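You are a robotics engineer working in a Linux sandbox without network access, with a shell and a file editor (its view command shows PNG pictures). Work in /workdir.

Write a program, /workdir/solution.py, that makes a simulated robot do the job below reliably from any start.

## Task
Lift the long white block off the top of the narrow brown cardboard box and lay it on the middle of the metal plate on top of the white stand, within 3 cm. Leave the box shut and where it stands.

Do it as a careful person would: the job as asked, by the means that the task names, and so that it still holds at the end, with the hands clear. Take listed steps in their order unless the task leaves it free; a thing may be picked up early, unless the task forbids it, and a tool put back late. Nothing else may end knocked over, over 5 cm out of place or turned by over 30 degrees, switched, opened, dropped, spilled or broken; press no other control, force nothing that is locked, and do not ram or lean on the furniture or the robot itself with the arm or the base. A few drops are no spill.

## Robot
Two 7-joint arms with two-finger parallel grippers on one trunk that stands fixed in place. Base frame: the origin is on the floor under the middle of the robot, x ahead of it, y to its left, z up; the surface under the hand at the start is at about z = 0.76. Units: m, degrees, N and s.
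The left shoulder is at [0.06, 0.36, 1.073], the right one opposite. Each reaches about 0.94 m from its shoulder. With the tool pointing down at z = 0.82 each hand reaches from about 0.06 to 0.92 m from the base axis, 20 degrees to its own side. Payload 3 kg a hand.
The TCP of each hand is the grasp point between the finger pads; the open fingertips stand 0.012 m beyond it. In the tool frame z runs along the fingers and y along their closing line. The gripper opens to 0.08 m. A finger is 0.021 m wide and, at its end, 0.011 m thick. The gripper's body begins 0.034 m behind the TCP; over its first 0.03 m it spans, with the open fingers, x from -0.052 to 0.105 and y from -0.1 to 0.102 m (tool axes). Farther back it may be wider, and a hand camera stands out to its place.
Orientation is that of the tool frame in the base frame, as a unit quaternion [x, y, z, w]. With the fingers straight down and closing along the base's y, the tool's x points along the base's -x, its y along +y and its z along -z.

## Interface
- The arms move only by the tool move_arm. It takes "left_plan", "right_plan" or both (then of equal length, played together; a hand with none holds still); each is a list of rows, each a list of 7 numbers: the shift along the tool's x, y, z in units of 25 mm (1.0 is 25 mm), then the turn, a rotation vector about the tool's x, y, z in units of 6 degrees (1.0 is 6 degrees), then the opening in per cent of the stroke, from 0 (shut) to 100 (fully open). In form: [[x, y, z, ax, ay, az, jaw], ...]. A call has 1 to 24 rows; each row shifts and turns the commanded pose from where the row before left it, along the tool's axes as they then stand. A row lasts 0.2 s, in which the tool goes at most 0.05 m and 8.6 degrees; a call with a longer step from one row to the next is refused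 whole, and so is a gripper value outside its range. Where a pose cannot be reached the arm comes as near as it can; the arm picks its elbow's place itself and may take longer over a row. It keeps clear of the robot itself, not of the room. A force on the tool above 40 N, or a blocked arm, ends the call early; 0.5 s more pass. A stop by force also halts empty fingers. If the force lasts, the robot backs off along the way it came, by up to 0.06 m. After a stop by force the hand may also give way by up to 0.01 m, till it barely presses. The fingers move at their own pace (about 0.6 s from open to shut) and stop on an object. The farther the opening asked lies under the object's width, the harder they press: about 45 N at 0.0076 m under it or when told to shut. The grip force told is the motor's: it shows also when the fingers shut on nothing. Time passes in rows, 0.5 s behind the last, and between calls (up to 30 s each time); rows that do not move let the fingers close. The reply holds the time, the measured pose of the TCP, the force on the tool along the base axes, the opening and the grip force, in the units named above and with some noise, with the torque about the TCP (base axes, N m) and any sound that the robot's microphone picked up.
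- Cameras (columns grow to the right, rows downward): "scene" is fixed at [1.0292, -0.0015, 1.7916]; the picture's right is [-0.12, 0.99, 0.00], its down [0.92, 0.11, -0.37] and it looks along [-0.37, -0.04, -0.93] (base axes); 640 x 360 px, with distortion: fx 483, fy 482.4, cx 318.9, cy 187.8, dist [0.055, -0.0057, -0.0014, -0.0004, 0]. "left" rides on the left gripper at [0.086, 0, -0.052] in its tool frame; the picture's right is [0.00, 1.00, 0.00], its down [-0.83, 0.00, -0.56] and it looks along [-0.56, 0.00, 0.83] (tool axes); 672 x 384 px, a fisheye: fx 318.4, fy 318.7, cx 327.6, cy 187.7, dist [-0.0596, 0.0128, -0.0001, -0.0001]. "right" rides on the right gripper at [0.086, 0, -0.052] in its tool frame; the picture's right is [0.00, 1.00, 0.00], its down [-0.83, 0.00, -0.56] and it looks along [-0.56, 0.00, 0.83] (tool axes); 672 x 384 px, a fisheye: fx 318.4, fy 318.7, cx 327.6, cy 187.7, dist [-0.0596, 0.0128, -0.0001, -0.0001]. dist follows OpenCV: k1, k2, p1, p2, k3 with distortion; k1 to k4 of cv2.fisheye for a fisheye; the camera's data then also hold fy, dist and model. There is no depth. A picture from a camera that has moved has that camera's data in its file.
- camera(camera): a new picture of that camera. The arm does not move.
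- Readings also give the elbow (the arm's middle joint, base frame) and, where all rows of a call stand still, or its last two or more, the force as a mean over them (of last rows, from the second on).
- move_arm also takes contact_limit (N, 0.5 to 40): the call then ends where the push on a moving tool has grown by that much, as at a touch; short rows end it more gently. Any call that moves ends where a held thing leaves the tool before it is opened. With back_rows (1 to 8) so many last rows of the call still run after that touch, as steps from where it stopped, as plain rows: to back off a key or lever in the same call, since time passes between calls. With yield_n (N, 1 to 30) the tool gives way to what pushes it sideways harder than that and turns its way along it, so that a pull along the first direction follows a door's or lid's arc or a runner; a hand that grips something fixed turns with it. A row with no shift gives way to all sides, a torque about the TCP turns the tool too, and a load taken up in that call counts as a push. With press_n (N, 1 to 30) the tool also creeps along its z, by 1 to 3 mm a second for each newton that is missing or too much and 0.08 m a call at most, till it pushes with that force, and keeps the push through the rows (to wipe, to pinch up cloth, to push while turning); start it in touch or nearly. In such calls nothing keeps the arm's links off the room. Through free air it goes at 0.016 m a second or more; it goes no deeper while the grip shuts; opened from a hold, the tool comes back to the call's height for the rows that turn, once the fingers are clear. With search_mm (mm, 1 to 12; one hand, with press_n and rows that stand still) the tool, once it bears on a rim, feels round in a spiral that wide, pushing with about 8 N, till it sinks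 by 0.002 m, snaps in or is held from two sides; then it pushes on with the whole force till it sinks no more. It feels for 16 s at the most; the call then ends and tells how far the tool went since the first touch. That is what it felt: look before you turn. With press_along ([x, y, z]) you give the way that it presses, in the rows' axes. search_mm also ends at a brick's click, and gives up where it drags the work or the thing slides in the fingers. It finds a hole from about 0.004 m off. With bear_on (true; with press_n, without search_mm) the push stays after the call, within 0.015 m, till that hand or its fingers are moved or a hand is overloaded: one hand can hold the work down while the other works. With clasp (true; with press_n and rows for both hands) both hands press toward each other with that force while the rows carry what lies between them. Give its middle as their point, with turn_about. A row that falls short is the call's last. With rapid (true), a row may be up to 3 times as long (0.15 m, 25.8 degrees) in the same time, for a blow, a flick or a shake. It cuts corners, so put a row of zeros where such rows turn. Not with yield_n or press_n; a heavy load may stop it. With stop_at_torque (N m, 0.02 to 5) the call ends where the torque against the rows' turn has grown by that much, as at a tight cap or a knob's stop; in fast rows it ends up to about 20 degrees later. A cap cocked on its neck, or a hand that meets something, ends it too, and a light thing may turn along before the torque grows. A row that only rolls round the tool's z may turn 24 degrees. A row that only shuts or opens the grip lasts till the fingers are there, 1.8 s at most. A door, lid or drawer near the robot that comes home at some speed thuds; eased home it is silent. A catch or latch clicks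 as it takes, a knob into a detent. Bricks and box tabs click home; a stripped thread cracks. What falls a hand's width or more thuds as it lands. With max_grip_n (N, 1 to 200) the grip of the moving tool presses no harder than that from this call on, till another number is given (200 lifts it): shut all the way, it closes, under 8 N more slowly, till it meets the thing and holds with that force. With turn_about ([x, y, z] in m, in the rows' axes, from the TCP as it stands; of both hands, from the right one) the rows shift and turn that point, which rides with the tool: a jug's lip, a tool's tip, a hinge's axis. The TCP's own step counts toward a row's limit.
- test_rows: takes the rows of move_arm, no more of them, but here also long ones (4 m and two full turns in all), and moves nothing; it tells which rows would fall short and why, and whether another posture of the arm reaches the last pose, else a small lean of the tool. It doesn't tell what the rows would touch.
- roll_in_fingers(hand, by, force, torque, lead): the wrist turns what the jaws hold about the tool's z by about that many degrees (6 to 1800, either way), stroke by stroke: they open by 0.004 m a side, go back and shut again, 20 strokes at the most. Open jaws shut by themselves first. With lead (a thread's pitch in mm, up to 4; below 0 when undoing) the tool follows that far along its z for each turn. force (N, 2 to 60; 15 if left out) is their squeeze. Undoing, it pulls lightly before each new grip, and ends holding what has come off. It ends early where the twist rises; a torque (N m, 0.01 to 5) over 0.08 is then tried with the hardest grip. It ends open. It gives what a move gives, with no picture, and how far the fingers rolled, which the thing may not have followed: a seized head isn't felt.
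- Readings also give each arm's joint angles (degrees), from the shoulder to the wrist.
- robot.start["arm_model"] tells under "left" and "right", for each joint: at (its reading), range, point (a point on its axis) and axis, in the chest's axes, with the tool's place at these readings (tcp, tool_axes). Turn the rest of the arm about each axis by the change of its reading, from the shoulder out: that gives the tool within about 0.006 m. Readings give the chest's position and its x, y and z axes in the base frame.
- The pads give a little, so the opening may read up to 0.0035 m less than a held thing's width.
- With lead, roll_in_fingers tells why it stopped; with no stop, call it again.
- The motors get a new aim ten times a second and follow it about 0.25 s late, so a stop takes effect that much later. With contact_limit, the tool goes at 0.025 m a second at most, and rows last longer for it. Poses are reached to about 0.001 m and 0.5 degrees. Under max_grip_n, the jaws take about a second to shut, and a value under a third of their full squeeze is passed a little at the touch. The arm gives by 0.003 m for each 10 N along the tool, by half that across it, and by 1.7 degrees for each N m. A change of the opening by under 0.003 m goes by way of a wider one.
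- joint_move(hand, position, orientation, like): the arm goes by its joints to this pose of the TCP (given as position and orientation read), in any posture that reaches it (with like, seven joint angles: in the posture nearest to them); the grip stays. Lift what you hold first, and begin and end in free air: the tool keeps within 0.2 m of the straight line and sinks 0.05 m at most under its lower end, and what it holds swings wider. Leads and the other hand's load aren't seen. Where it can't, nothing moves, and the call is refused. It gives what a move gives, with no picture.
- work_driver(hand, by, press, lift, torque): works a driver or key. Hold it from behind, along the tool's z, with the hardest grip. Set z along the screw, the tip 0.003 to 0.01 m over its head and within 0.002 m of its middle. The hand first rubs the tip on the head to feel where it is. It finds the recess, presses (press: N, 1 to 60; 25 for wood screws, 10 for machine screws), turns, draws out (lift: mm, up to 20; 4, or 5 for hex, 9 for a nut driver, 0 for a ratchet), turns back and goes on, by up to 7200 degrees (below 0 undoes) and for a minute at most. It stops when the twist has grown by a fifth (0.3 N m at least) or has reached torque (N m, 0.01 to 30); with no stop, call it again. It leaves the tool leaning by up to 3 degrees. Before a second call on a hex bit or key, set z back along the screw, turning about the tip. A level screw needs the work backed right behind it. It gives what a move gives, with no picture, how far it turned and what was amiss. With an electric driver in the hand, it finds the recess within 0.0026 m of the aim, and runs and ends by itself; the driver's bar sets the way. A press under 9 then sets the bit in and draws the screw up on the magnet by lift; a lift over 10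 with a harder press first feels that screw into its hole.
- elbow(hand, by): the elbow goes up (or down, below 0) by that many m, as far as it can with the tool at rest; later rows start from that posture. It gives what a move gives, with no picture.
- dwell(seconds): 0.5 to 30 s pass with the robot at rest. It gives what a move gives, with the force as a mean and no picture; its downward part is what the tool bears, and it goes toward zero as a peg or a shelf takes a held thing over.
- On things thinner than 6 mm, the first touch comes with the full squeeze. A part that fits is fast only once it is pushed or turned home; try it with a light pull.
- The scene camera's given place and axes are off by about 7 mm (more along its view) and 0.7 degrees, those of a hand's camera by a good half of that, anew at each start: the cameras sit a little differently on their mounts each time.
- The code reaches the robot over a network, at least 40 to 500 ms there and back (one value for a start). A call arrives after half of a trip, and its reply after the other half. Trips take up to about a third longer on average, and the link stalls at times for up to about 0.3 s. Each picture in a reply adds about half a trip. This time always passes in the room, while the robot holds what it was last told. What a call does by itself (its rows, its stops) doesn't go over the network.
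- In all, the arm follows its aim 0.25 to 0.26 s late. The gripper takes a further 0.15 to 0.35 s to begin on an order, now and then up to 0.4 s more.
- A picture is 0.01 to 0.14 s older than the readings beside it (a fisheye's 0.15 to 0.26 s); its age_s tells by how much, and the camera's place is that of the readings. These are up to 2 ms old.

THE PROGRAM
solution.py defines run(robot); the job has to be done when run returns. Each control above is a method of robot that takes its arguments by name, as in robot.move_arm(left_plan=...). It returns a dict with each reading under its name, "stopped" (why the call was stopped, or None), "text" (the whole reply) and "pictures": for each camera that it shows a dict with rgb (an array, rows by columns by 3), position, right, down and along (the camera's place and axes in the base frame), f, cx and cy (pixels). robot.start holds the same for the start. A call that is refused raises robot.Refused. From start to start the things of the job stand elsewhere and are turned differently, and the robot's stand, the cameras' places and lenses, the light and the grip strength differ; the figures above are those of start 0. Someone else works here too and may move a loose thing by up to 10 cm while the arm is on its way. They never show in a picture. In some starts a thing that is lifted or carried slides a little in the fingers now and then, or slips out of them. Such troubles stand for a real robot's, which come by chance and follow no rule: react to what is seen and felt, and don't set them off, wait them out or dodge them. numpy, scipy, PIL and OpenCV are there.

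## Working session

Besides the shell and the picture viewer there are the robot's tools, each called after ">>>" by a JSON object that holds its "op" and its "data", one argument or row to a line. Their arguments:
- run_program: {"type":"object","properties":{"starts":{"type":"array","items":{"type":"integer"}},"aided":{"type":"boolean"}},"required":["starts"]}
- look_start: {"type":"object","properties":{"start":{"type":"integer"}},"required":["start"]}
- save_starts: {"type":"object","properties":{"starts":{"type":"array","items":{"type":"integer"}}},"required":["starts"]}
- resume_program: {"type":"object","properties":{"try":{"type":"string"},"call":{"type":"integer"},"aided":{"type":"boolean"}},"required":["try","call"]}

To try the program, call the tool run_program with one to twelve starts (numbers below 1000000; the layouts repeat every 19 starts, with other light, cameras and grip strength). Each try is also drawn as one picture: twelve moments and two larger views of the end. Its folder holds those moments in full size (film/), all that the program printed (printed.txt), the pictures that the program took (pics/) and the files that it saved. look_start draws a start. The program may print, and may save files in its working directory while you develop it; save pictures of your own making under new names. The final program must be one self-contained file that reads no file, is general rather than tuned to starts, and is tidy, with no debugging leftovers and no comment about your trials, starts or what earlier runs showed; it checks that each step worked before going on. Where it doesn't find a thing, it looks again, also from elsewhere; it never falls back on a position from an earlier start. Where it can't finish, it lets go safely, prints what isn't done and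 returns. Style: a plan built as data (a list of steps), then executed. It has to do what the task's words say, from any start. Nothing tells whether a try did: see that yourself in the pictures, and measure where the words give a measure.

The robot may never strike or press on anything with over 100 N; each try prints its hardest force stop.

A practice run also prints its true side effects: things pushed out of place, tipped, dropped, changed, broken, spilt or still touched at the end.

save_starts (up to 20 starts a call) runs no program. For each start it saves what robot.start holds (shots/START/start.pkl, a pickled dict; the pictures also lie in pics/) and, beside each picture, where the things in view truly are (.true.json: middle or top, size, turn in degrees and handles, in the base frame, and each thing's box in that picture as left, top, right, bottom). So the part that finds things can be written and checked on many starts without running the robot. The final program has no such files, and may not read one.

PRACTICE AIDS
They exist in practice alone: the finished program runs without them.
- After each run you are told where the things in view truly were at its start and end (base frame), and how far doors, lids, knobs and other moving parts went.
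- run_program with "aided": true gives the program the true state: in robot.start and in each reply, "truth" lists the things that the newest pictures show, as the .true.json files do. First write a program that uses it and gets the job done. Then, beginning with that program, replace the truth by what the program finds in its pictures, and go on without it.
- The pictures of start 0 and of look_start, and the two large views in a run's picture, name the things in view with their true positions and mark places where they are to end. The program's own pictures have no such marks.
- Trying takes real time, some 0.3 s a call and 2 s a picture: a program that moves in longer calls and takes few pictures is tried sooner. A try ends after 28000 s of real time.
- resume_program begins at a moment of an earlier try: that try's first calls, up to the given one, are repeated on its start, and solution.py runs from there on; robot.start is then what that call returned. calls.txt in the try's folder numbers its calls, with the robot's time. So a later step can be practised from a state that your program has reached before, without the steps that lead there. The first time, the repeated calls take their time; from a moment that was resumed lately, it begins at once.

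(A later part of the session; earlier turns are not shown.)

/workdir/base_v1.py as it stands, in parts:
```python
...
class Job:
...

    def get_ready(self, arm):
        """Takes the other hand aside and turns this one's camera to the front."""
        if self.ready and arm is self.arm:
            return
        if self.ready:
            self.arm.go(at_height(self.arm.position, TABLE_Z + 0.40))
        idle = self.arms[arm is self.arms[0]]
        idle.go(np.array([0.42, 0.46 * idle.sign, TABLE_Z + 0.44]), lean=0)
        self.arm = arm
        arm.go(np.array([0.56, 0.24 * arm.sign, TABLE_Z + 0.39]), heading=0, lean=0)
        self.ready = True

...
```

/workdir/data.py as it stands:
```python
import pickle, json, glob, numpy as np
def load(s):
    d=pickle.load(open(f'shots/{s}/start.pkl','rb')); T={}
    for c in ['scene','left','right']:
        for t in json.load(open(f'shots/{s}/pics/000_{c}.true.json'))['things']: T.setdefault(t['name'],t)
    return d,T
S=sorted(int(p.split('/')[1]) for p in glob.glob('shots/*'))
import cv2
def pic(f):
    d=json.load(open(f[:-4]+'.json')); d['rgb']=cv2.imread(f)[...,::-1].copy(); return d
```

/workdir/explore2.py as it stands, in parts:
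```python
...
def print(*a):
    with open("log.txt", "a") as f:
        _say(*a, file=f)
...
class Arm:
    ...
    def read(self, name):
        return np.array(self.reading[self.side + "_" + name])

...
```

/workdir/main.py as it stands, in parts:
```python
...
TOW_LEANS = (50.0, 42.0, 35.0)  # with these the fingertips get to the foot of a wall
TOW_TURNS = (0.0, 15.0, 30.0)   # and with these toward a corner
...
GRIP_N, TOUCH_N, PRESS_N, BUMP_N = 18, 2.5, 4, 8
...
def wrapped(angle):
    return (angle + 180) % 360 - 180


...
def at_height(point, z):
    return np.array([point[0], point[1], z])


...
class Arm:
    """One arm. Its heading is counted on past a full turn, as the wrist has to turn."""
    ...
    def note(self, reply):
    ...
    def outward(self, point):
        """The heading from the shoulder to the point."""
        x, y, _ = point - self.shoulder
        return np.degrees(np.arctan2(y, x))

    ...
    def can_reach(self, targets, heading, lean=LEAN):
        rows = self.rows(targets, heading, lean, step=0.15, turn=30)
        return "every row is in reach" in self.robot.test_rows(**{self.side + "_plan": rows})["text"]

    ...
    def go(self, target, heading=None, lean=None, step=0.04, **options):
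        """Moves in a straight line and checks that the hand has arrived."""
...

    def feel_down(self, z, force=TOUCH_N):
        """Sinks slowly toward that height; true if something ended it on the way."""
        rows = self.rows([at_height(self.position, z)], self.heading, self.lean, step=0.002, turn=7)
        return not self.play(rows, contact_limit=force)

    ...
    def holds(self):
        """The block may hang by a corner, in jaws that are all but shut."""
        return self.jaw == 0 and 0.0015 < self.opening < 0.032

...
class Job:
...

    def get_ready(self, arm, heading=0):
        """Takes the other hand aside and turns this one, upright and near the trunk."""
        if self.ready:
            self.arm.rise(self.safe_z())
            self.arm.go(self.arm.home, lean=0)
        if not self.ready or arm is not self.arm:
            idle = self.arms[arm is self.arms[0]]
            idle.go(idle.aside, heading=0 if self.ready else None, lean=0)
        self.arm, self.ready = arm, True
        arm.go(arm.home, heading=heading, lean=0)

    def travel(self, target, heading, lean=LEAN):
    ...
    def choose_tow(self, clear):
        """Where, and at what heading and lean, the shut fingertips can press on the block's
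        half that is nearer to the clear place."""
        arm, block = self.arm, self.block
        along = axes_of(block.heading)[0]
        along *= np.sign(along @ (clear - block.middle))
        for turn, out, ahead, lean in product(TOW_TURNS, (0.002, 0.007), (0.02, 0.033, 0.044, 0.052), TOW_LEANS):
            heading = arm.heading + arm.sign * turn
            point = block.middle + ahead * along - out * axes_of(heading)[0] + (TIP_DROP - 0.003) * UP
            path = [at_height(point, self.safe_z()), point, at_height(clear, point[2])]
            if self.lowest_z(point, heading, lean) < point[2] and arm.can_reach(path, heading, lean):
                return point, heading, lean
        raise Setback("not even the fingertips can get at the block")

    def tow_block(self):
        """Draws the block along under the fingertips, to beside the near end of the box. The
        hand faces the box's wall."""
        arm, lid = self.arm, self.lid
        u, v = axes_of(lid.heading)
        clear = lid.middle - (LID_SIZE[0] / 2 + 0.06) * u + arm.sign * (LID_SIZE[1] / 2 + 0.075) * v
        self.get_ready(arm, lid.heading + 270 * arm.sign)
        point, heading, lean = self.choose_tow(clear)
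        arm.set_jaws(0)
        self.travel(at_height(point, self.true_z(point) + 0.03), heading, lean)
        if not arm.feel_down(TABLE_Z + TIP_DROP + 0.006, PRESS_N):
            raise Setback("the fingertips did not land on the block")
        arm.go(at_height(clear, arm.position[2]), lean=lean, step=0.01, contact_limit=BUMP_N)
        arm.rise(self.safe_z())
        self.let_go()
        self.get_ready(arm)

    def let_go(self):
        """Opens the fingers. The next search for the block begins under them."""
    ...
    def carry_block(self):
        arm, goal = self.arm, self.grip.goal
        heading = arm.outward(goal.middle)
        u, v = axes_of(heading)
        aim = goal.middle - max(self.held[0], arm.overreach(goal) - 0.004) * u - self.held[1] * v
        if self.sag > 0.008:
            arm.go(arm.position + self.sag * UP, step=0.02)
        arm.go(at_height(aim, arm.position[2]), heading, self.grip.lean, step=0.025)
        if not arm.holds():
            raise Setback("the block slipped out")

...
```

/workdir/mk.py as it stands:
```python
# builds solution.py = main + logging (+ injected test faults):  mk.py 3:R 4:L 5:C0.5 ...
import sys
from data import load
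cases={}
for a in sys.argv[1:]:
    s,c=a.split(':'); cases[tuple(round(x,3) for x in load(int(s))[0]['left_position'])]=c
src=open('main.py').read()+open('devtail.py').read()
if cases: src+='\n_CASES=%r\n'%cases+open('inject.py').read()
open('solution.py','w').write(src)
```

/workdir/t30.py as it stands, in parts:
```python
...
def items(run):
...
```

```bash
cd /workdir && python3 -c "
from data import load
for s in range(19):
    d,T=load(s)
    print(s,[(k,v.get('centre')) for k,v in T.items() if k=='white block' or 'plate' in k or 'stand' in k])
print(d['arm_model']['left']['range'], d['arm_model']['right']['range'])
"; head -5 runs/041_start30/calls.txt | cut -c1-300; grep -n "" runs/041_start30/calls.txt | cut -c1-120 | sed -n 95,135p; cut -c1-200 runs/041_start30/log.txt | awk '/mv 794.9/,/mv 945.9/'
```

```text
0 [('white block', [0.705, 0.092, 0.883]), ('mounting plate', None)]
1 [('white block', [0.615, 0.084, 0.883]), ('mounting plate', None)]
2 [('white block', [0.618, 0.079, 0.883]), ('mounting plate', None)]
3 [('white block', [0.711, 0.048, 0.883]), ('mounting plate', None)]
4 [('white block', [0.627, -0.016, 0.883]), ('mounting plate', None), ('white stand', [0.958, -0.195, 0.844])]
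5 [('white block', [0.674, 0.002, 0.883]), ('mounting plate', None)]
6 [('white block', [0.657, 0.023, 0.883]), ('mounting plate', None)]
7 [('white block', [0.706, 0.034, 0.883]), ('mounting plate', None)]
8 [('white block', [0.676, 0.085, 0.883]), ('mounting plate', None)]
9 [('white block', [0.679, 0.002, 0.883]), ('mounting plate', None)]
10 [('white block', [0.671, -0.014, 0.883]), ('mounting plate', None)]
11 [('white block', [0.634, 0.188, 0.883]), ('mounting plate', None)]
12 [('white block', [0.612, 0.011, 0.883]), ('mounting plate', None)]
13 [('white block', [0.649, 0.174, 0.883]), ('mounting plate', None)]
14 [('white block', [0.662, 0.08, 0.883]), ('mounting plate', None)]
15 [('white block', [0.717, 0.059, 0.883]), ('mounting plate', None)]
16 [('white block', [0.712, 0.093, 0.883]), ('mounting plate', None)]
17 [('white block', [0.683, -0.003, 0.883]), ('mounting plate', None)]
18 [('white block', [0.692, 0.066, 0.883]), ('mounting plate', None)]
[[-164.0, 164.0], [-99.0, 99.0], [-164.0, 164.0], [6.0, 174.0], [-164.0, 164.0], [-33.0, 179.0], [-209.0, 119.0]] [[-164.0, 164.0], [-99.0, 99.0], [-164.0, 164.0], [6.0, 174.0], [-164.0, 164.0], [-33.0, 179.0], [-209.0, 119.0]]
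1 1.4 s move_arm
2 6.8 s move_arm
3 7.8 s move_arm
4 7.8 s test_rows
5 10.2 s move_arm
95:95 314.4 s move_arm
96:96 316.3 s move_arm
97:97 318.9 s move_arm
98:98 318.9 s camera
99:99 321.1 s move_arm
100:100 326.5 s move_arm
101:101 330.9 s move_arm
102:102 332.1 s move_arm
103:103 333.3 s move_arm
104:104 334.3 s move_arm
105:105 335.8 s move_arm
106:106 337.0 s move_arm
107:107 337.1 s test_rows
108:108 339.8 s move_arm
109:109 339.9 s camera
110:110 340.0 s camera
111:111 340.2 s test_rows
112:112 342.3 s move_arm
113:113 342.4 s camera
114:114 343.8 s test_rows
115:115 344.7 s move_arm
116:116 344.8 s camera
117:117 346.2 s test_rows
118:118 346.9 s move_arm
119:119 350.5 s move_arm
120:120 350.6 s camera
121:121 367.0 s test_rows
122:122 367.8 s move_arm
123:123 373.2 s move_arm
124:124 374.6 s move_arm
125:125 375.3 s move_arm
126:126 377.1 s move_arm
127:127 378.6 s move_arm
128:128 378.7 s camera
129:129 381.9 s move_arm
130:130 382.9 s dwell
131:131 385.7 s move_arm
132:132 391.1 s move_arm
133:133 396.6 s move_arm
134:134 397.8 s move_arm
135:135 398.9 s move_arm
   mv 794.9 l [0.858, 0.0423, 0.986] 0.0185 14.7  [([0.863, 0.04, 0.978], 0.988)]
  !! Setback('the hand fell short of its aim')
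find the block
   dwell {'seconds': 0.5} [([0.863, 0.041, 0.978], 0.988)]
   mv 799.0 l [0.6595, 0.2405, 0.9868] 0.0185 14.4  [([0.665, 0.238, 0.978], 0.989)]
   mv 804.3 l [0.66, 0.2416, 0.9377] 0.0185 13.9  [([0.666, 0.239, 0.929], 0.94)]
   mv 809.8 l [0.6599, 0.2412, 0.8919] 0.019 15.1 stopped in row 24 (left hand): the force on the tool changed by as much as  [([0.666, 0.239, 0.884], 0.895)]
   mv 811.0 l [0.6597, 0.242, 0.8918] 0.0542 0.1  [([0.704, 0.28, 0.772], 0.785)]
   mv 812.2 l [0.66, 0.2417, 0.9316] 0.0542 0.0  [([0.704, 0.28, 0.772], 0.785)]
   camera {'camera': 'scene'} [([0.704, 0.28, 0.772], 0.785)]
   mv 813.5 l [0.6597, 0.2407, 1.0187] 0.0542 0.1  [([0.704, 0.28, 0.772], 0.785)]
   mv 814.7 l [0.6111, 0.2502, 1.0983] 0.0542 0.1  [([0.704, 0.28, 0.772], 0.785)]
   camera {'camera': 'left'} [([0.704, 0.28, 0.772], 0.785)]
  -> Seen(middle=array([0.7014, 0.2838, 0.7958]), heading=170.29559326171875, size=(0.117, 0.016269199076859246), score=19) Seen(middle=array([0.656 , 0.2105, 0.8721]), heading=-3.0, size=(0.196, 0.07
measure the block
   mv 816.1 l [0.6522, 0.2914, 1.0289] 0.0542 0.0  [([0.704, 0.28, 0.772], 0.785)]
   camera {'camera': 'left'} [([0.704, 0.28, 0.772], 0.785)]
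   mv 817.6 l [0.6168, 0.2483, 1.1213] 0.0542 0.0  [([0.704, 0.28, 0.772], 0.785)]
   camera {'camera': 'left'} [([0.704, 0.28, 0.772], 0.785)]
  -> Seen(middle=array([0.7021, 0.2826, 0.7982]), heading=170.74051666259766, size=(0.117, 0.016119155998215364), score=19) Seen(middle=array([0.6532, 0.2085, 0.8721]), heading=-3.0, size=(0.196, 0.07
choose a hand for it
  -> Seen(middle=array([0.7021, 0.2826, 0.7982]), heading=170.74051666259766, size=(0.117, 0.016119155998215364), score=19) Seen(middle=array([0.6532, 0.2085, 0.8721]), heading=-3.0, size=(0.196, 0.07
make room to grip it
   mv 820.3 l [0.5601, 0.2416, 1.1496] 0.0542 0.1  [([0.704, 0.28, 0.772], 0.785)]
   mv 825.6 l [0.5601, 0.2412, 1.1493] 0.0542 0.0  [([0.704, 0.28, 0.772], 0.785)]
   mv 829.4 l [0.5607, 0.2409, 1.1493] 0.0542 0.1  [([0.704, 0.28, 0.772], 0.785)]
   mv 831.8 l [0.5607, 0.2408, 1.1493] 0.0002 2.9  [([0.704, 0.28, 0.772], 0.785)]
   mv 834.1 l [0.682, 0.2892, 1.0195] 0.0002 3.3  [([0.704, 0.28, 0.772], 0.785)]
   mv 841.8 l [0.6828, 0.2875, 0.845] 0.0002 3.1  [([0.704, 0.28, 0.772], 0.785)]
   mv 847.1 l [0.683, 0.2865, 0.7985] 0.0002 2.9  [([0.704, 0.28, 0.772], 0.785)]
   mv 848.5 l [0.683, 0.2865, 0.7974] 0.0002 2.7 stopped in row 4 (left hand): the force on the tool changed by as much as w [([0.704, 0.28, 0.772], 0.785)]
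   mv 856.5 l [0.5004, 0.3265, 0.7974] 0.0002 3.0  [([0.522, 0.321, 0.772], 0.785)]
   mv 858.3 l [0.501, 0.3267, 1.0181] 0.0002 2.5  [([0.521, 0.321, 0.772], 0.785)]
   mv 859.7 l [0.5009, 0.327, 1.0183] 0.0548 0.1  [([0.521, 0.321, 0.772], 0.785)]
   mv 861.9 l [0.5593, 0.2401, 1.1503] 0.0548 0.0  [([0.521, 0.321, 0.772], 0.785)]
   mv 867.3 l [0.5595, 0.2392, 1.1491] 0.0548 0.1  [([0.521, 0.321, 0.772], 0.785)]
   mv 870.8 l [0.5594, 0.2402, 1.149] 0.0548 0.0  [([0.521, 0.321, 0.772], 0.785)]
   camera {'camera': 'scene'} [([0.521, 0.321, 0.772], 0.785)]
   mv 872.8 l [0.4509, 0.3297, 1.0983] 0.0548 0.0  [([0.521, 0.321, 0.772], 0.785)]
   camera {'camera': 'left'} [([0.521, 0.321, 0.772], 0.785)]
   mv 874.1 l [0.4676, 0.3282, 1.0292] 0.0548 0.1  [([0.521, 0.321, 0.772], 0.785)]
   camera {'camera': 'left'} [([0.521, 0.321, 0.772], 0.785)]
   mv 875.9 l [0.6179, 0.2508, 1.1197] 0.0548 0.0  [([0.521, 0.321, 0.772], 0.785)]
   camera {'camera': 'left'} [([0.521, 0.321, 0.772], 0.785)]
  -> Seen(middle=array([0.519 , 0.3233, 0.7948]), heading=170.92430114746094, size=(0.117, 0.015719384845882863), score=17) Seen(middle=array([0.6572, 0.2083, 0.8721]), heading=-3.0, size=(0.196, 0.07
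get over the block
   mv 878.3 l [0.4924, 0.3267, 1.0182] 0.0548 0.0  [([0.521, 0.321, 0.772], 0.785)]
   mv 885.6 l [0.4904, 0.3265, 0.8504] 0.0548 0.0  [([0.521, 0.321, 0.772], 0.785)]
   camera {'camera': 'left'} [([0.521, 0.321, 0.772], 0.785)]
  -> Seen(middle=array([0.5209, 0.3235, 0.7925]), heading=170.98958587646484, size=(0.117, 0.015692923632584108), score=19) Seen(middle=array([0.6572, 0.2083, 0.8721]), heading=-3.0, size=(0.196, 0.07
reach the block
   mv 886.7 l [0.5135, 0.3254, 0.8501] 0.0548 0.0  [([0.521, 0.321, 0.772], 0.785)]
   mv 892.1 l [0.5136, 0.3248, 0.8014] 0.0548 0.1  [([0.521, 0.321, 0.772], 0.785)]
   mv 895.5 l [0.5134, 0.3249, 0.7768] 0.0548 0.1 stopped in row 14 (left hand): the force on the tool changed by as much as  [([0.521, 0.321, 0.772], 0.785)]
   mv 896.2 l [0.5137, 0.3249, 0.7778] 0.0548 0.0  [([0.521, 0.321, 0.772], 0.785)]
grip the block
   mv 898.2 l [0.5137, 0.3246, 0.7783] 0.0126 15.5  [([0.521, 0.323, 0.773], 0.788)]
lift the block
   mv 901.6 l [0.5135, 0.3254, 0.9857] 0.0125 15.5  [([0.521, 0.324, 0.981], 0.996)]
   camera {'camera': 'left'} [([0.521, 0.324, 0.981], 0.996)]
  -> held [0.0084 0.0024] sag 0.0018 zerr -0.003977067420684044
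carry the block
   mv 906.8 l [0.7039, 0.1683, 0.9842] 0.0125 15.6  [([0.711, 0.166, 0.98], 0.995)]
  !! Setback('the hand fell short of its aim')
find the block
   dwell {'seconds': 0.5} [([0.711, 0.165, 0.98], 0.995)]
   mv 910.4 l [0.5145, 0.325, 0.9838] 0.0125 15.6  [([0.522, 0.324, 0.979], 0.995)]
   mv 915.8 l [0.5142, 0.3244, 0.9344] 0.0125 16.0  [([0.522, 0.323, 0.93], 0.945)]
   mv 921.1 l [0.5149, 0.3253, 0.8859] 0.0126 15.7  [([0.522, 0.324, 0.882], 0.897)]
   mv 926.5 l [0.5151, 0.326, 0.8374] 0.0126 16.1  [([0.522, 0.325, 0.833], 0.848)]
   mv 931.9 l [0.5158, 0.3255, 0.7892] 0.0126 16.0  [([0.523, 0.324, 0.785], 0.8)]
   mv 934.0 l [0.5159, 0.326, 0.7773] 0.0127 15.9 stopped in row 8 (left hand): the force on the tool changed by as much as w [([0.523, 0.325, 0.773], 0.788)]
   mv 935.6 l [0.5157, 0.326, 0.777] 0.054 0.1  [([0.523, 0.325, 0.772], 0.785)]
   mv 936.8 l [0.5154, 0.3257, 0.8171] 0.054 0.1  [([0.523, 0.325, 0.772], 0.785)]
   camera {'camera': 'scene'} [([0.523, 0.325, 0.772], 0.785)]
   mv 939.1 l [0.5143, 0.3255, 1.018] 0.054 0.0  [([0.523, 0.325, 0.772], 0.785)]
   mv 940.2 l [0.4661, 0.3296, 1.0991] 0.054 0.1  [([0.523, 0.325, 0.772], 0.785)]
   camera {'camera': 'left'} [([0.523, 0.325, 0.772], 0.785)]
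  -> Seen(middle=array([0.5203, 0.3276, 0.796 ]), heading=169.72566986083984, size=(0.117, 0.015626990704521265), score=16) Seen(middle=array([0.6572, 0.2083, 0.8721]), heading=-3.0, size=(0.196, 0.07
measure the block
   mv 941.4 l [0.4706, 0.3312, 1.0282] 0.054 0.1  [([0.523, 0.325, 0.772], 0.785)]
   camera {'camera': 'left'} [([0.523, 0.325, 0.772], 0.785)]
   mv 943.3 l [0.6186, 0.2514, 1.121] 0.054 0.0  [([0.523, 0.325, 0.772], 0.785)]
   camera {'camera': 'left'} [([0.523, 0.325, 0.772], 0.785)]
  -> Seen(middle=array([0.5216, 0.3272, 0.7958]), heading=170.12957763671875, size=(0.117, 0.015646564710845953), score=14) Seen(middle=array([0.6573, 0.2103, 0.8721]), heading=-3.0, size=(0.196, 0.07
choose a hand for it
  -> Seen(middle=array([0.5216, 0.3272, 0.7958]), heading=170.12957763671875, size=(0.117, 0.015646564710845953), score=14) Seen(middle=array([0.6573, 0.2103, 0.8721]), heading=-3.0, size=(0.196, 0.07
make room to grip it
  -> Seen(middle=array([0.5216, 0.3272, 0.7958]), heading=170.12957763671875, size=(0.117, 0.015646564710845953), score=14) Seen(middle=array([0.6573, 0.2103, 0.8721]), heading=-3.0, size=(0.196, 0.07
get over the block
   mv 945.9 l [0.4916, 0.3293, 1.0183] 0.054 0.2  [([0.523, 0.325, 0.772], 0.785)]
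```

```bash
cd /workdir && python3 - <<'E'
src=open('main.py').read()
src+='''

def run(robot):
    a = Arm(robot, "left"); a.heading = wrapped(a.heading); a.jaw = 0
    print(a.position, a.heading, a.lean, robot.start["left_joint angles"], robot.start["left_elbow"])
    t = np.array([0.887, 0.015, 0.986]); h = a.outward(t)
    rows = a.rows([t], h, 33, 0.025, 7)
    print(robot.test_rows(left_plan=rows)["text"])
    r = robot.move_arm(left_plan=rows); a.note(r); print(r["text"][:900])
    rows = a.rows([t], h, 33, 0.025, 7)
    print(robot.test_rows(left_plan=rows)["text"])
    r = robot.move_arm(left_plan=rows); a.note(r); print(r["text"][:900])
'''
open('solution.py','w').write(src)
E
```

```text
(no output)
```

>>> {"op": "resume_program", "data": {
  "try": "041_start30",
  "call": 128
}}

```text
start 30: the program ran to its end; ended at 387 s after 4 calls; force stops 0; side effects: none; picture: runs/042_start30/film.png
truly, at the start (base frame, m): white block middle [0.634, 0.188, 0.883]; mounting plate top [0.9, 0.01, 0.928], turned -90.0 degrees; cardboard box lid middle [0.661, 0.205, 0.874], turned to -0.0 degrees (shut 0.0, open 150.0); yellow sticky flag middle [0.574, -0.268, 0.76], turned 138.0 degrees; yellow sticky flag middle [0.599, -0.019, 0.779], turned 178.0 degrees; cardboard box middle [0.657, 0.205, 0.816], turned -93.0 degrees; small screwdriver middle [0.613, -0.344, 0.767], turned -53.0 degrees; yellow sticky flag middle [0.535, -0.002, 0.777], turned 85.0 degrees; black board middle [0.634, -0.026, 0.768], turned -92.0 degrees; flat usb plug middle [0.516, 0.506, 0.764], turned -5.0 degrees; usb lead middle [0.666, 0.354, 0.764]; driver bit middle [0.679, -0.348, 0.763], turned -88.0 degrees
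truly, at the end (base frame, m): white block middle [0.565, 0.386, 0.772]; mounting plate top [0.9, 0.01, 0.928], turned -90.0 degrees; white stand middle [0.958, 0.005, 0.844], turned -90.0 degrees; control box middle [0.88, 0.002, 0.798], turned -90.0 degrees; self test button middle [0.802, 0.034, 0.798], slid to -0.0 (shut 0.0, open 0.002); home button middle [0.802, 0.01, 0.797], slid to -0.0 (shut 0.0, open 0.002); clear button middle [0.802, -0.012, 0.796], slid to -0.0 (shut 0.0, open 0.002); control box power switch middle [0.802, -0.036, 0.796], turned to 9.0 degrees (shut -9.0, open 9.0); cardboard box lid middle [0.661, 0.205, 0.874], turned to -0.0 degrees (shut 0.0, open 150.0); supply lead middle [0.918, 0.249, 0.767]; cardboard box middle [0.657, 0.205, 0.816], turned -93.0 degrees; black board middle [0.634, -0.026, 0.768], turned -92.0 degrees; grey link plate middle [0.98, -0.206, 0.823], turned -109.0 degrees; pink relay middle [0.911, -0.216, 0.792], turned -72.0 degrees; black servo middle [0.955, -0.198, 0.781], turned -84.0 degrees; servo lead middle [0.945, -0.233, 0.812]
truly, parts that move: cardboard box lid turns from 0 (shut) to 150 (open) degrees: -0 at the start, -0 to -0 on the way, -0 at the end; jog button slides from 0 (shut) to 3 (open) mm: -0 at the start, -0 to -0 on the way, -0 at the end; red stop knob slides from 0 (shut) to 7 (open) mm: 0 at the start, 0 to 0 on the way, 0 at the end; self test button slides from 0 (shut) to 2 (open) mm: -0 at the start, -0 to -0 on the way, -0 at the end; home button slides from 0 (shut) to 2 (open) mm: -0 at the start, -0 to -0 on the way, -0 at the end; clear button slides from 0 (shut) to 2 (open) mm: -0 at the start, -0 to -0 on the way, -0 at the end; control box power switch turns from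 -9 (shut) to 9 (open) degrees: 9 at the start, 9 to 9 on the way, 9 at the end
[0.6509 0.2149 0.9858] -14.930926652366225 32.63483644780169 [112.3, -61.0, -92.1, 126.9, -94.9, 49.0, -125.7] [0.2415, 0.5858, 1.2229]
left hand would fall short: row 12, 13 (row 12: joint 1 at its end (1 is at the shoulder); short by 0.017 m and 0.0 degrees; another posture of the arm reaches the last pose)
clock: 385.5
left_position: [0.8567, 0.0414, 0.9879]
left_orientation: [0.942, -0.179, 0.281, 0.053]
left_wrist_force: [-0.1, 0.4, 0.0]
left_torque: [0.0, 0.0, -0.02]
left_gripper_width: 0.0
left_finger_force: 17.1
left_joint angles: [163.7, -81.6, -95.4, 63.3, -95.7, 59.3, -150.5]
left_elbow: [0.385, 0.3671, 1.1087]
left hand out of reach, approached as far as the arm can: row 12 (row 12: joint 1 at its end (1 is at the shoulder); short by 0.017 m and 0.0 degrees)
right_position: [0.4208, -0.4603, 1.1998]
right_orientation: [1.0, 0.003, 0.001, -0.002]
right_wrist_force: [-0.2, -0.1, -0.3]
right_torque: [-0.02, -0.01, -0.03]
right_gripper_width: 0.0543
right_finger_force: 0.0
right_joint angles: [7.7, -35.5, -17.6, 131.8, -10.0, 82.5, -185.8]
right_elbow: [-0.0535, -0.4024, 1.3765]
left joints allow a turn about the tool's z of: [50.0, -270.0]
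chest position: [0.0, -0.0, 1.0727]
chest ax
left hand would fall short: row 1, 2 (row 1: joint 1 at its end (1 is at the shoulder); short by 0.02 m and 1.0 degrees; another posture of the arm reaches the last pose)
clock: 387.1
left_position: [0.8574, 0.0408, 0.9874]
left_orientation: [0.942, -0.178, 0.281, 0.052]
left_wrist_force: [-0.1, 0.0, -1.0]
left_torque: [0.0, -0.02, 0.03]
left_gripper_width: 0.0
left_finger_force: 16.8
left_joint angles: [163.7, -86.3, -88.7, 63.1, -102.6, 63.2, -151.2]
left_elbow: [0.384, 0.3693, 1.0947]
left hand out of reach, approached as far as the arm can: row 1 (row 1: joint 1 at its end (1 is at the shoulder); short by 0.02 m and 1.0 degrees)
right_position: [0.4208, -0.4603, 1.1998]
right_orientation: [1.0, 0.003, 0.001, -0.002]
right_wrist_force: [-0.5, -0.6, -0.7]
right_torque: [-0.01, -0.02, 0.03]
right_gripper_width: 0.0543
right_finger_force: 0.1
right_joint angles: [7.7, -35.5, -17.6, 131.8, -10.0, 82.5, -185.8]
right_elbow: [-0.0535, -0.4024, 1.3765]
left joints allow a turn about the tool's z of: [50.0, -270.0]
chest position: [0.0, -0.0, 1.0727]
chest axe
```

```bash
cd /workdir && python3 - <<'E'
src=open('main.py').read()
src+='''

def run(robot):
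    a = Arm(robot, "left"); a.heading = wrapped(a.heading); a.jaw = 0
    def st(r): a.note(r); print(r["clock"], a.position, round(a.heading), round(a.lean), r["left_joint angles"], r["left_elbow"], r["left_gripper_width"], r["stopped"])
    st(robot.start)
    t = np.array([0.887, 0.015, 0.986]); h = a.outward(t)
    st(robot.move_arm(left_plan=a.rows([t], h, 33, 0.025, 7)))
    r = robot.elbow(hand="left", by=0.2); st(r); print([l for l in r["text"].split("\\n") if ":" not in l[:22]])
    st(robot.move_arm(left_plan=a.rows([t], h, 33, 0.025, 7)))
    st(robot.move_arm(left_plan=a.rows([a.home], 0, 0, 0.04, 7)))
    r = robot.elbow(hand="left", by=0.2); st(r); print([l for l in r["text"].split("\\n") if ":" not in l[:22]])
    st(robot.move_arm(left_plan=a.rows([t], h, 33, 0.025, 7)))
'''
open('solution.py','w').write(src)
E
```

```text
(no output)
```

>>> {"op": "resume_program", "data": {
  "try": "041_start30",
  "call": 128
}}

```text
start 30: the program ran to its end; ended at 396 s after 6 calls; force stops 0; side effects: none; picture: runs/043_start30/film.png
truly, at the start (base frame, m): white block middle [0.634, 0.188, 0.883]; mounting plate top [0.9, 0.01, 0.928], turned -90.0 degrees; cardboard box lid middle [0.661, 0.205, 0.874], turned to -0.0 degrees (shut 0.0, open 150.0); yellow sticky flag middle [0.574, -0.268, 0.76], turned 138.0 degrees; yellow sticky flag middle [0.599, -0.019, 0.779], turned 178.0 degrees; cardboard box middle [0.657, 0.205, 0.816], turned -93.0 degrees; small screwdriver middle [0.613, -0.344, 0.767], turned -53.0 degrees; yellow sticky flag middle [0.535, -0.002, 0.777], turned 85.0 degrees; black board middle [0.634, -0.026, 0.768], turned -92.0 degrees; flat usb plug middle [0.516, 0.506, 0.764], turned -5.0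 degrees; usb lead middle [0.666, 0.354, 0.764]; driver bit middle [0.679, -0.348, 0.763], turned -88.0 degrees
truly, at the end (base frame, m): white block middle [0.565, 0.386, 0.772]; mounting plate top [0.9, 0.01, 0.928], turned -90.0 degrees; white stand middle [0.958, 0.005, 0.844], turned -90.0 degrees; control box middle [0.88, 0.002, 0.798], turned -90.0 degrees; self test button middle [0.802, 0.034, 0.798], slid to -0.0 (shut 0.0, open 0.002); home button middle [0.802, 0.01, 0.797], slid to -0.0 (shut 0.0, open 0.002); clear button middle [0.802, -0.012, 0.796], slid to -0.0 (shut 0.0, open 0.002); control box power switch middle [0.802, -0.036, 0.796], turned to 9.0 degrees (shut -9.0, open 9.0); grey link plate middle [0.98, -0.206, 0.823], turned -109.0 degrees; pink relay middle [0.911, -0.216, 0.792], turned -72.0 degrees; black servo middle [0.955, -0.198, 0.781], turned -84.0 degrees; servo lead middle [0.945, -0.233, 0.812]; cardboard box lid middle [0.661, 0.205, 0.874], turned to -0.0 degrees (shut 0.0, open 150.0); supply lead middle [0.918, 0.249, 0.767]; servo plug middle [0.921, -0.253, 0.815], turned -84.0 degrees; grey gearbox middle [1.025, -0.206, 0.796], turned -109.0 degrees
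truly, parts that move: cardboard box lid turns from 0 (shut) to 150 (open) degrees: -0 at the start, -0 to -0 on the way, -0 at the end; self test button slides from 0 (shut) to 2 (open) mm: -0 at the start, -0 to -0 on the way, -0 at the end; home button slides from 0 (shut) to 2 (open) mm: -0 at the start, -0 to -0 on the way, -0 at the end; clear button slides from 0 (shut) to 2 (open) mm: -0 at the start, -0 to -0 on the way, -0 at the end; control box power switch turns from -9 (shut) to 9 (open) degrees: 9 at the start, 9 to 9 on the way, 9 at the end
381.7 [0.651  0.215  0.9857] -15 33 [112.3, -61.0, -92.1, 126.9, -94.9, 49.0, -125.7] [0.2441, 0.5874, 1.222] 0.0 None
384.9 [0.8577 0.0414 0.9876] -22 33 [163.7, -84.2, -91.7, 62.9, -99.2, 61.5, -151.5] [0.3861, 0.3686, 1.1029] 0.0 None
385.7 [0.8576 0.0413 0.9874] -22 33 [163.7, -84.2, -91.7, 63.0, -99.2, 61.4, -151.4] [0.3861, 0.3686, 1.1029] 0.0 None
['left hand out of reach, approached as far as the arm can: row 1']
386.5 [0.8576 0.0413 0.9875] -22 33 [163.7, -84.2, -91.7, 63.0, -99.2, 61.4, -151.4] [0.3861, 0.3686, 1.1029] 0.0 None
389.1 [0.5604 0.2391 1.1493] 0 0 [117.6, -70.6, -63.5, 111.2, -61.4, 105.2, -122.5] [0.2574, 0.5822, 1.2155] 0.0 None
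391.9 [0.5604 0.2391 1.1496] 0 0 [34.5, -9.0, -19.8, 116.6, -2.9, 71.7, -164.2] [0.0975, 0.3711, 1.3964] 0.0 None
[]
396.3 [0.8865 0.0174 0.9839] -23 33 [26.3, 62.0, -7.9, 46.0, 8.9, 39.5, -183.1] [0.3488, 0.2292, 1.1486] 0.0 None
```

```bash
cd /workdir && cut -c1-260 runs/041_start11/log.txt | awk '/INJECT/,0' | awk '/^choose a hand/,0' | head -70; echo ------; cut -c1-230 runs/041_start13/log.txt | awk '/^choose a hand/{n++} n>=2' | grep -vE "camera" | head -70
```

```text
choose a hand for it
  -> Seen(middle=array([0.6392, 0.2687, 0.7731]), heading=5.5528459548950195, size=(0.117, 0.024702538733905505), score=14) Seen(middle=array([0.6562, 0.2106, 0.8674]), heading=-3.0, size=(0.196, 0.071), score=0.6091642379760742)
make room to grip it
   mv 51.2 l [0.5598, 0.2392, 1.1508] 0.0544 0.1  [([0.638, 0.262, 0.768], 0.776)]
   mv 56.7 l [0.5598, 0.2401, 1.1502] 0.0544 0.1  [([0.638, 0.262, 0.768], 0.776)]
   mv 60.8 l [0.5601, 0.2399, 1.1501] 0.0544 0.2  [([0.638, 0.262, 0.768], 0.776)]
  !! Setback('not even the fingertips can get at the block')
  -> Seen(middle=array([0.6392, 0.2687, 0.7731]), heading=5.5528459548950195, size=(0.117, 0.024702538733905505), score=14) Seen(middle=array([0.6562, 0.2106, 0.8674]), heading=-3.0, size=(0.196, 0.071), score=0.6091642379760742)
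choose an arm
   mv 61.7 l [0.56, 0.2397, 1.1503] 0.0544 0.1  [([0.638, 0.262, 0.768], 0.776)]
   mv 67.2 l [0.5596, 0.2404, 1.1502] 0.0544 0.0  [([0.638, 0.262, 0.768], 0.776)]
   mv 70.9 l [0.5603, 0.2391, 1.1505] 0.0544 0.0  [([0.638, 0.262, 0.768], 0.776)]
measure the plate
   mv 73.7 l [0.8371, 0.0415, 1.0637] 0.0544 0.2  [([0.638, 0.262, 0.768], 0.776)]
   camera {'camera': 'left'} [([0.638, 0.262, 0.768], 0.776)]
  -> Seen(middle=array([0.898 , 0.0148, 0.9181]), heading=0.5274960136357913, size=(0.18, 0.18), score=9.115747537658043)
find the block
   camera {'camera': 'scene'} [([0.638, 0.262, 0.768], 0.776)]
   mv 77.1 l [0.589, 0.2766, 1.087] 0.0544 0.0  [([0.638, 0.262, 0.768], 0.776)]
   camera {'camera': 'left'} [([0.638, 0.262, 0.768], 0.776)]
  -> Seen(middle=array([0.6387, 0.2689, 0.7783]), heading=5.473464012145996, size=(0.117, 0.024496425515051042), score=14) Seen(middle=array([0.6562, 0.2106, 0.8674]), heading=-3.0, size=(0.196, 0.071), score=0.6091642379760742)
measure the block
   mv 78.8 l [0.5894, 0.2776, 1.016] 0.0544 0.0  [([0.638, 0.262, 0.768], 0.776)]
   camera {'camera': 'left'} [([0.638, 0.262, 0.768], 0.776)]
   mv 80.8 l [0.588, 0.2054, 1.1206] 0.0544 0.1  [([0.638, 0.262, 0.768], 0.776)]
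   camera {'camera': 'left'} [([0.638, 0.262, 0.768], 0.776)]
  -> Seen(middle=array([0.6392, 0.2689, 0.774 ]), heading=5.363767147064209, size=(0.117, 0.024539209154584202), score=14) Seen(middle=array([0.6562, 0.2106, 0.8674]), heading=-3.0, size=(0.196, 0.071), score=0.5972701907157898)
choose a hand for it
  -> Seen(middle=array([0.6392, 0.2689, 0.774 ]), heading=5.363767147064209, size=(0.117, 0.024539209154584202), score=14) Seen(middle=array([0.6562, 0.2106, 0.8674]), heading=-3.0, size=(0.196, 0.071), score=0.5972701907157898)
make room to grip it
   mv 83.8 l [0.5592, 0.2424, 1.1513] 0.0544 0.1  [([0.638, 0.262, 0.768], 0.776)]
   mv 89.3 l [0.561, 0.2396, 1.1511] 0.0544 0.0  [([0.638, 0.262, 0.768], 0.776)]
   mv 93.3 l [0.561, 0.2379, 1.1506] 0.0544 0.1  [([0.638, 0.262, 0.768], 0.776)]
  !! Setback('not even the fingertips can get at the block')
  -> Seen(middle=array([0.6392, 0.2689, 0.774 ]), heading=5.363767147064209, size=(0.117, 0.024539209154584202), score=14) Seen(middle=array([0.6562, 0.2106, 0.8674]), heading=-3.0, size=(0.196, 0.071), score=0.5972701907157898)
choose an arm
   mv 94.2 l [0.5603, 0.2402, 1.1492] 0.0544 0.0  [([0.638, 0.262, 0.768], 0.776)]
   mv 99.7 l [0.5598, 0.2396, 1.1504] 0.0544 0.1  [([0.638, 0.262, 0.768], 0.776)]
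   mv 103.4 l [0.56, 0.24, 1.1508] 0.0544 0.1  [([0.638, 0.262, 0.768], 0.776)]
measure the plate
   mv 106.2 l [0.8384, 0.0393, 1.0672] 0.0544 0.0  [([0.638, 0.262, 0.768], 0.776)]
   camera {'camera': 'left'} [([0.638, 0.262, 0.768], 0.776)]
  -> Seen(middle=array([0.8974, 0.0152, 0.9165]), heading=0.07833944934086565, size=(0.18, 0.18), score=9.565089746781412)
find the block
   camera {'camera': 'scene'} [([0.638, 0.262, 0.768], 0.776)]
   mv 109.6 l [0.5913, 0.2772, 1.085] 0.0544 0.1  [([0.638, 0.262, 0.768], 0.776)]
   camera {'camera': 'left'} [([0.638, 0.262, 0.768], 0.776)]
  -> Seen(middle=array([0.6394, 0.2682, 0.7776]), heading=5.633831977844238, size=(0.117, 0.024753764022367494), score=15) Seen(middle=array([0.6562, 0.2106, 0.8674]), heading=-3.0, size=(0.196, 0.071), score=0.5972701907157898)
measure the block
   mv 111.2 l [0.5892, 0.2764, 1.0158] 0.0544 0.0  [([0.638, 0.262, 0.768], 0.776)]
   camera {'camera': 'left'} [([0.638, 0.262, 0.768], 0.776)]
   mv 113.2 l [0.5875, 0.2089, 1.1193] 0.0544 0.0  [([0.638, 0.262, 0.768], 0.776)]
   camera {'camera': 'left'} [([0.638, 0.262, 0.768], 0.776)]
  -> Seen(middle=array([0.639 , 0.2686, 0.7742]), heading=5.3137640953063965, size=(0.117, 0.0247353310570807), score=13) Seen(middle=array([0.6562, 0.2106, 0.8674]), heading=-3.0, size=(0.196, 0.071), score=0.609407901763916)
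choose a hand for it
  -> Seen(middle=array([0.639 , 0.2686, 0.7742]), heading=5.3137640953063965, size=(0.117, 0.0247353310570807), score=13) Seen(middle=array([0.6562, 0.2106, 0.8674]), heading=-3.0, size=(0.196, 0.071), score=0.609407901763916)
make room to grip it
   mv 116.3 l [0.5598, 0.2402, 1.15] 0.0544 0.1  [([0.638, 0.262, 0.768], 0.776)]
   mv 121.8 l [0.5603, 0.2396, 1.1507] 0.0544 0.1  [([0.638, 0.262, 0.768], 0.776)]
   mv 125.9 l [0.5609, 0.2402, 1.1502] 0.0544 0.1  [([0.638, 0.262, 0.768], 0.776)]
  !! Setback('not even the fingertips can get at the block')
  -> Seen(middle=array([0.639 , 0.2686, 0.7742]), heading=5.3137640953063965, size=(0.117, 0.0247353310570807), score=13) Seen(middle=array([0.6562, 0.2106, 0.8674]), heading=-3.0, size=(0.196, 0.071), score=0.609407901763916)
choose an arm
   mv 126.8 l [0.5599, 0.2398, 1.1499] 0.0544 0.0  [([0.638, 0.262, 0.768], 0.776)]
   mv 132.2 l [0.5594, 0.2398, 1.15] 0.0544 0.1  [([0.638, 0.262, 0.768], 0.776)]
   mv 135.9 l [0.5598, 0.2394, 1.1496] 0.0544 0.0  [([0.638, 0.262, 0.768], 0.776)]
measure the plate
   mv 138.6 l [0.836, 0.0407, 1.0672] 0.0544 0.2  [([0.638, 0.262, 0.768], 0.776)]
   camera {'camera': 'left'} [([0.638, 0.262, 0.768], 0.776)]
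  -> Seen(middle=array([0.8963, 0.014 , 0.9141]), heading=0.031703388777343626, size=(0.18, 0.18), score=9.423802572421835)
------
choose a hand for it
   mv 106.2 r [0.5581, -0.2405, 1.1486] 0.0544 0.0  [([0.647, 0.23, 0.77], 0.78)]
   mv 108.5 r [0.4207, -0.4579, 1.1996] 0.0544 0.1  [([0.647, 0.23, 0.77], 0.78)]
   mv 114.0 l [0.5489, 0.2562, 1.1528] 0.08 0.1  [([0.647, 0.23, 0.77], 0.78)]
   mv 115.1 l [0.5599, 0.2409, 1.1488] 0.08 0.0  [([0.647, 0.23, 0.77], 0.78)]
   mv 117.4 l [0.5975, 0.2393, 1.0168] 0.08 0.1  [([0.647, 0.23, 0.77], 0.78)]
   mv 136.5 l [0.5981, 0.193, 1.1209] 0.08 0.1  [([0.647, 0.23, 0.77], 0.78)]
  -> Seen(middle=array([0.6471, 0.2246, 0.7974]), heading=-24.0, size=(0.117, 0.024), score=0.4113656282424927) Seen(middle=array([0.6548, 0.1517, 0.8808]), heading=-3.0, size=(0.196, 0.071), score=0.607738733291626)
make room to grip it
   mv 139.6 l [0.5599, 0.2375, 1.1502] 0.08 0.1  [([0.647, 0.23, 0.77], 0.78)]
   mv 145.1 l [0.5602, 0.2391, 1.1499] 0.08 0.0  [([0.647, 0.23, 0.77], 0.78)]
   mv 149.2 l [0.5604, 0.2403, 1.1501] 0.08 0.0  [([0.647, 0.23, 0.77], 0.78)]
   mv 154.3 l [0.5607, 0.2408, 1.1498] 0.0001 0.1  [([0.647, 0.23, 0.77], 0.78)]
   mv 156.6 l [0.6288, 0.2331, 1.0061] 0.0001 0.0  [([0.647, 0.23, 0.77], 0.78)]
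   mv 164.1 l [0.6281, 0.2356, 0.836] 0.0001 0.0  [([0.647, 0.23, 0.77], 0.78)]
   mv 169.6 l [0.6289, 0.2368, 0.7911] 0.0001 0.0  [([0.647, 0.23, 0.769], 0.78)]
   mv 171.1 l [0.629, 0.2373, 0.7894] 0.0001 0.3 stopped in row 4 (left hand): the force on the tool changed by as much as w [([0.647, 0.231, 0.768], 0.776)]
   mv 176.9 l [0.5027, 0.2695, 0.7892] 0.0001 0.3  [([0.521, 0.263, 0.768], 0.777)]
   mv 178.8 l [0.5014, 0.2688, 1.0083] 0.0001 0.0  [([0.52, 0.263, 0.768], 0.776)]
   mv 180.7 l [0.5015, 0.2688, 1.0081] 0.0543 0.0  [([0.52, 0.263, 0.768], 0.776)]
   mv 183.0 l [0.5608, 0.2394, 1.1497] 0.0543 0.0  [([0.52, 0.263, 0.768], 0.776)]
   mv 188.6 l [0.5609, 0.2386, 1.1487] 0.0543 0.1  [([0.52, 0.263, 0.768], 0.776)]
   mv 192.4 l [0.5612, 0.2389, 1.1478] 0.0543 0.0  [([0.52, 0.263, 0.768], 0.776)]
   mv 195.1 l [0.4506, 0.2789, 1.087] 0.0543 0.2  [([0.52, 0.263, 0.768], 0.776)]
   mv 214.0 l [0.4681, 0.2729, 1.0173] 0.0543 0.0  [([0.52, 0.263, 0.768], 0.776)]
   mv 234.1 l [0.6014, 0.189, 1.1211] 0.0543 0.0  [([0.52, 0.263, 0.768], 0.776)]
  -> Seen(middle=array([0.5184, 0.2585, 0.7804]), heading=-21.0, size=(0.117, 0.024), score=0.5850720405578613) Seen(middle=array([0.6548, 0.1517, 0.8808]), heading=-3.0, size=(0.196, 0.071), score=0.6132880449295044)
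get over the block
   mv 237.4 l [0.4911, 0.2666, 1.0063] 0.0543 0.1  [([0.52, 0.263, 0.768], 0.776)]
   mv 245.1 l [0.4912, 0.2696, 0.834] 0.0543 0.0  [([0.52, 0.263, 0.768], 0.776)]
  -> Seen(middle=array([0.5268, 0.2562, 0.7974]), heading=-21.0, size=(0.117, 0.024), score=0.596724271774292) Seen(middle=array([0.6548, 0.1517, 0.8808]), heading=-3.0, size=(0.196, 0.071), score=0.6132880449295044)
reach the block
   mv 262.2 l [0.5274, 0.255, 0.8339] 0.0543 0.0  [([0.52, 0.263, 0.768], 0.776)]
   mv 267.1 l [0.5286, 0.2551, 0.7955] 0.0543 0.2  [([0.52, 0.263, 0.768], 0.776)]
   mv 269.5 l [0.5298, 0.2558, 0.7837] 0.0543 0.0  [([0.52, 0.263, 0.768], 0.776)]
  !! Setback('the fingers found nothing for the block to lie on')
find the block
   test left hand would fall short: row 2 (row 2: the arm can't take that pose from this posture; short by 0.043 m and 1.0 degrees; another posture of the arm reaches the last pose)
   test left hand would fall short: row 1, 2, 3, 4 (row 1: joint 1, 7 at its end (1 is at the shoulder); short by 0.067 m and 1.0 degrees; another posture of the arm reaches the last pose)
   test left hand would fall short: row 1, 2, 3, 4 (row 1: joint 1, 7 at its end (1 is at the shoulder); short by 0.097 m and 3.0 degrees; another posture of the arm reaches the last pose)
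   mv 273.3 l [0.5299, 0.2555, 1.007] 0.0543 0.0  [([0.52, 0.263, 0.768], 0.776)]
   mv 274.8 l [0.599, 0.19, 1.0856] 0.0543 0.0  [([0.52, 0.263, 0.768], 0.776)]
  -> Seen(middle=array([0.5223, 0.2578, 0.7804]), heading=-21.0, size=(0.117, 0.024), score=0.7369359731674194) Seen(middle=array([0.6548, 0.1517, 0.8808]), heading=-3.0, size=(0.196, 0.071), score=0.6132880449295044)
measure the block
   mv 291.9 l [0.4717, 0.2699, 1.0173] 0.0543 0.0  [([0.52, 0.263, 0.768], 0.776)]
   mv 308.5 l [0.6014, 0.1896, 1.1207] 0.0543 0.0  [([0.52, 0.263, 0.768], 0.776)]
  -> Seen(middle=array([0.5181, 0.2588, 0.7804]), heading=-21.0, size=(0.117, 0.024), score=0.6271330118179321) Seen(middle=array([0.6548, 0.1517, 0.8808]), heading=-3.0, size=(0.196, 0.071), score=0.611652672290802)
choose a hand for it
  -> Seen(middle=array([0.5181, 0.2588, 0.7804]), heading=-21.0, size=(0.117, 0.024), score=0.6271330118179321) Seen(middle=array([0.6548, 0.1517, 0.8808]), heading=-3.0, size=(0.196, 0.071), score=0.611652672290802)
make room to grip it
  -> Seen(middle=array([0.5181, 0.2588, 0.7804]), heading=-21.0, size=(0.117, 0.024), score=0.6271330118179321) Seen(middle=array([0.6548, 0.1517, 0.8808]), heading=-3.0, size=(0.196, 0.071), score=0.611652672290802)
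get over the block
   mv 311.7 l [0.4878, 0.2671, 1.0063] 0.0543 0.0  [([0.52, 0.263, 0.768], 0.776)]
   mv 319.2 l [0.4957, 0.27, 0.8342] 0.0543 0.1  [([0.52, 0.263, 0.768], 0.776)]
  -> Seen(middle=array([0.5265, 0.2556, 0.7974]), heading=-21.0, size=(0.117, 0.024), score=0.627930760383606) Seen(middle=array([0.6548, 0.1517, 0.8808]), heading=-3.0, size=(0.196, 0.071), score=0.611652672290802)
reach the block
   mv 335.7 l [0.5259, 0.2545, 0.8343] 0.0543 0.0  [([0.52, 0.263, 0.768], 0.776)]
   mv 339.8 l [0.5252, 0.2558, 0.8053] 0.0543 0.1  [([0.52, 0.263, 0.768], 0.776)]
   mv 343.3 l [0.5279, 0.2557, 0.7853] 0.0543 0.0  [([0.52, 0.263, 0.768], 0.776)]
  !! Setback('the fingers found nothing for the block to lie on')
find the block
   mv 347.0 l [0.5246, 0.2552, 1.0068] 0.0543 0.1  [([0.52, 0.263, 0.768], 0.776)]
   mv 348.4 l [0.4778, 0.268, 1.0856] 0.0543 0.0  [([0.52, 0.263, 0.768], 0.776)]
  -> Seen(middle=array([0.5168, 0.2595, 0.7804]), heading=-21.0, size=(0.117, 0.024), score=0.6807042956352234) Seen(middle=array([0.6548, 0.1517, 0.8808]), heading=-3.0, size=(0.196, 0.071), score=0.611652672290802)
measure the block
   mv 362.6 l [0.4678, 0.2691, 1.0156] 0.0543 0.1  [([0.52, 0.263, 0.768], 0.776)]
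   mv 379.9 l [0.5973, 0.192, 1.1201] 0.0543 0.0  [([0.52, 0.263, 0.768], 0.776)]
  -> Seen(middle=array([0.5192, 0.2583, 0.7974]), heading=-21.0, size=(0.117, 0.024), score=0.5890576839447021) Seen(middle=array([0.6548, 0.1517, 0.8808]), heading=-3.0, size=(0.196, 0.071), score=0.613273024559021)
choose a hand for it
  -> Seen(middle=array([0.5192, 0.2583, 0.7974]), heading=-21.0, size=(0.117, 0.024), score=0.5890576839447021) Seen(middle=array([0.6548, 0.1517, 0.8808]), heading=-3.0, size=(0.196, 0.071), score=0.613273024559021)
```

```bash
cd /workdir && python3 - <<'E'
s=open('main.py').read()
def rep(a,b):
    global s
    assert s.count(a)==1,(s.count(a),a)
    s=s.replace(a,b)
rep('''    def feel_down(self, z, force=TOUCH_N):
''','''    def raise_elbow(self):
        """A long turn of the hand can leave the arm twisted, which shortens its reach."""
        self.note(self.robot.elbow(hand=self.side, by=0.2))

    def feel_down(self, z, force=TOUCH_N):
''')
rep('''    def get_ready(self, arm, heading=0):
        """Takes the other hand aside and turns this one, upright and near the trunk."""
''','''    def get_ready(self, arm):
        """Takes the other hand aside and turns this one ahead, upright and near the trunk."""
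''')
rep('''        arm.go(arm.home, heading=heading, lean=0)
''','''        arm.go(arm.home, heading=0, lean=0)
        arm.raise_elbow()
''')
rep('''        self.get_ready(arm, lid.heading + 270 * arm.sign)
''','''        self.get_ready(arm)
        arm.go(arm.home, heading=lid.heading + 270 * arm.sign)
''')
rep('''        for turn, out, ahead, lean in product(TOW_TURNS, (0.002, 0.007), (0.02, 0.033, 0.044, 0.052), TOW_LEANS):
''','''        off_middle = [(out, ahead) for out in (0.002, 0.007, 0.01) for ahead in (0.02, 0.033, 0.044, 0.052, 0.005)]
        for turn, (out, ahead), lean in product(TOW_TURNS, off_middle, TOW_LEANS):
''')
rep('''        arm.go(at_height(aim, arm.position[2]), heading, self.grip.lean, step=0.025)
        if not arm.holds():
''','''        aim = at_height(aim, arm.position[2])
        if not arm.can_reach([aim], heading, self.grip.lean):
            arm.go(arm.position, heading, step=0.025)
            arm.raise_elbow()
        arm.go(aim, heading, self.grip.lean, step=0.025)
        if not arm.holds():
''')
open('main.py','w').write(s)
E
awk 'length>118{print FILENAME": "FNR": "length}' main.py; python3 mk.py 30:L8 11:L20 13:L12 32:L10 5:R10 24:R25 && python3 -c "import solution"
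```

```text
(no output)
```

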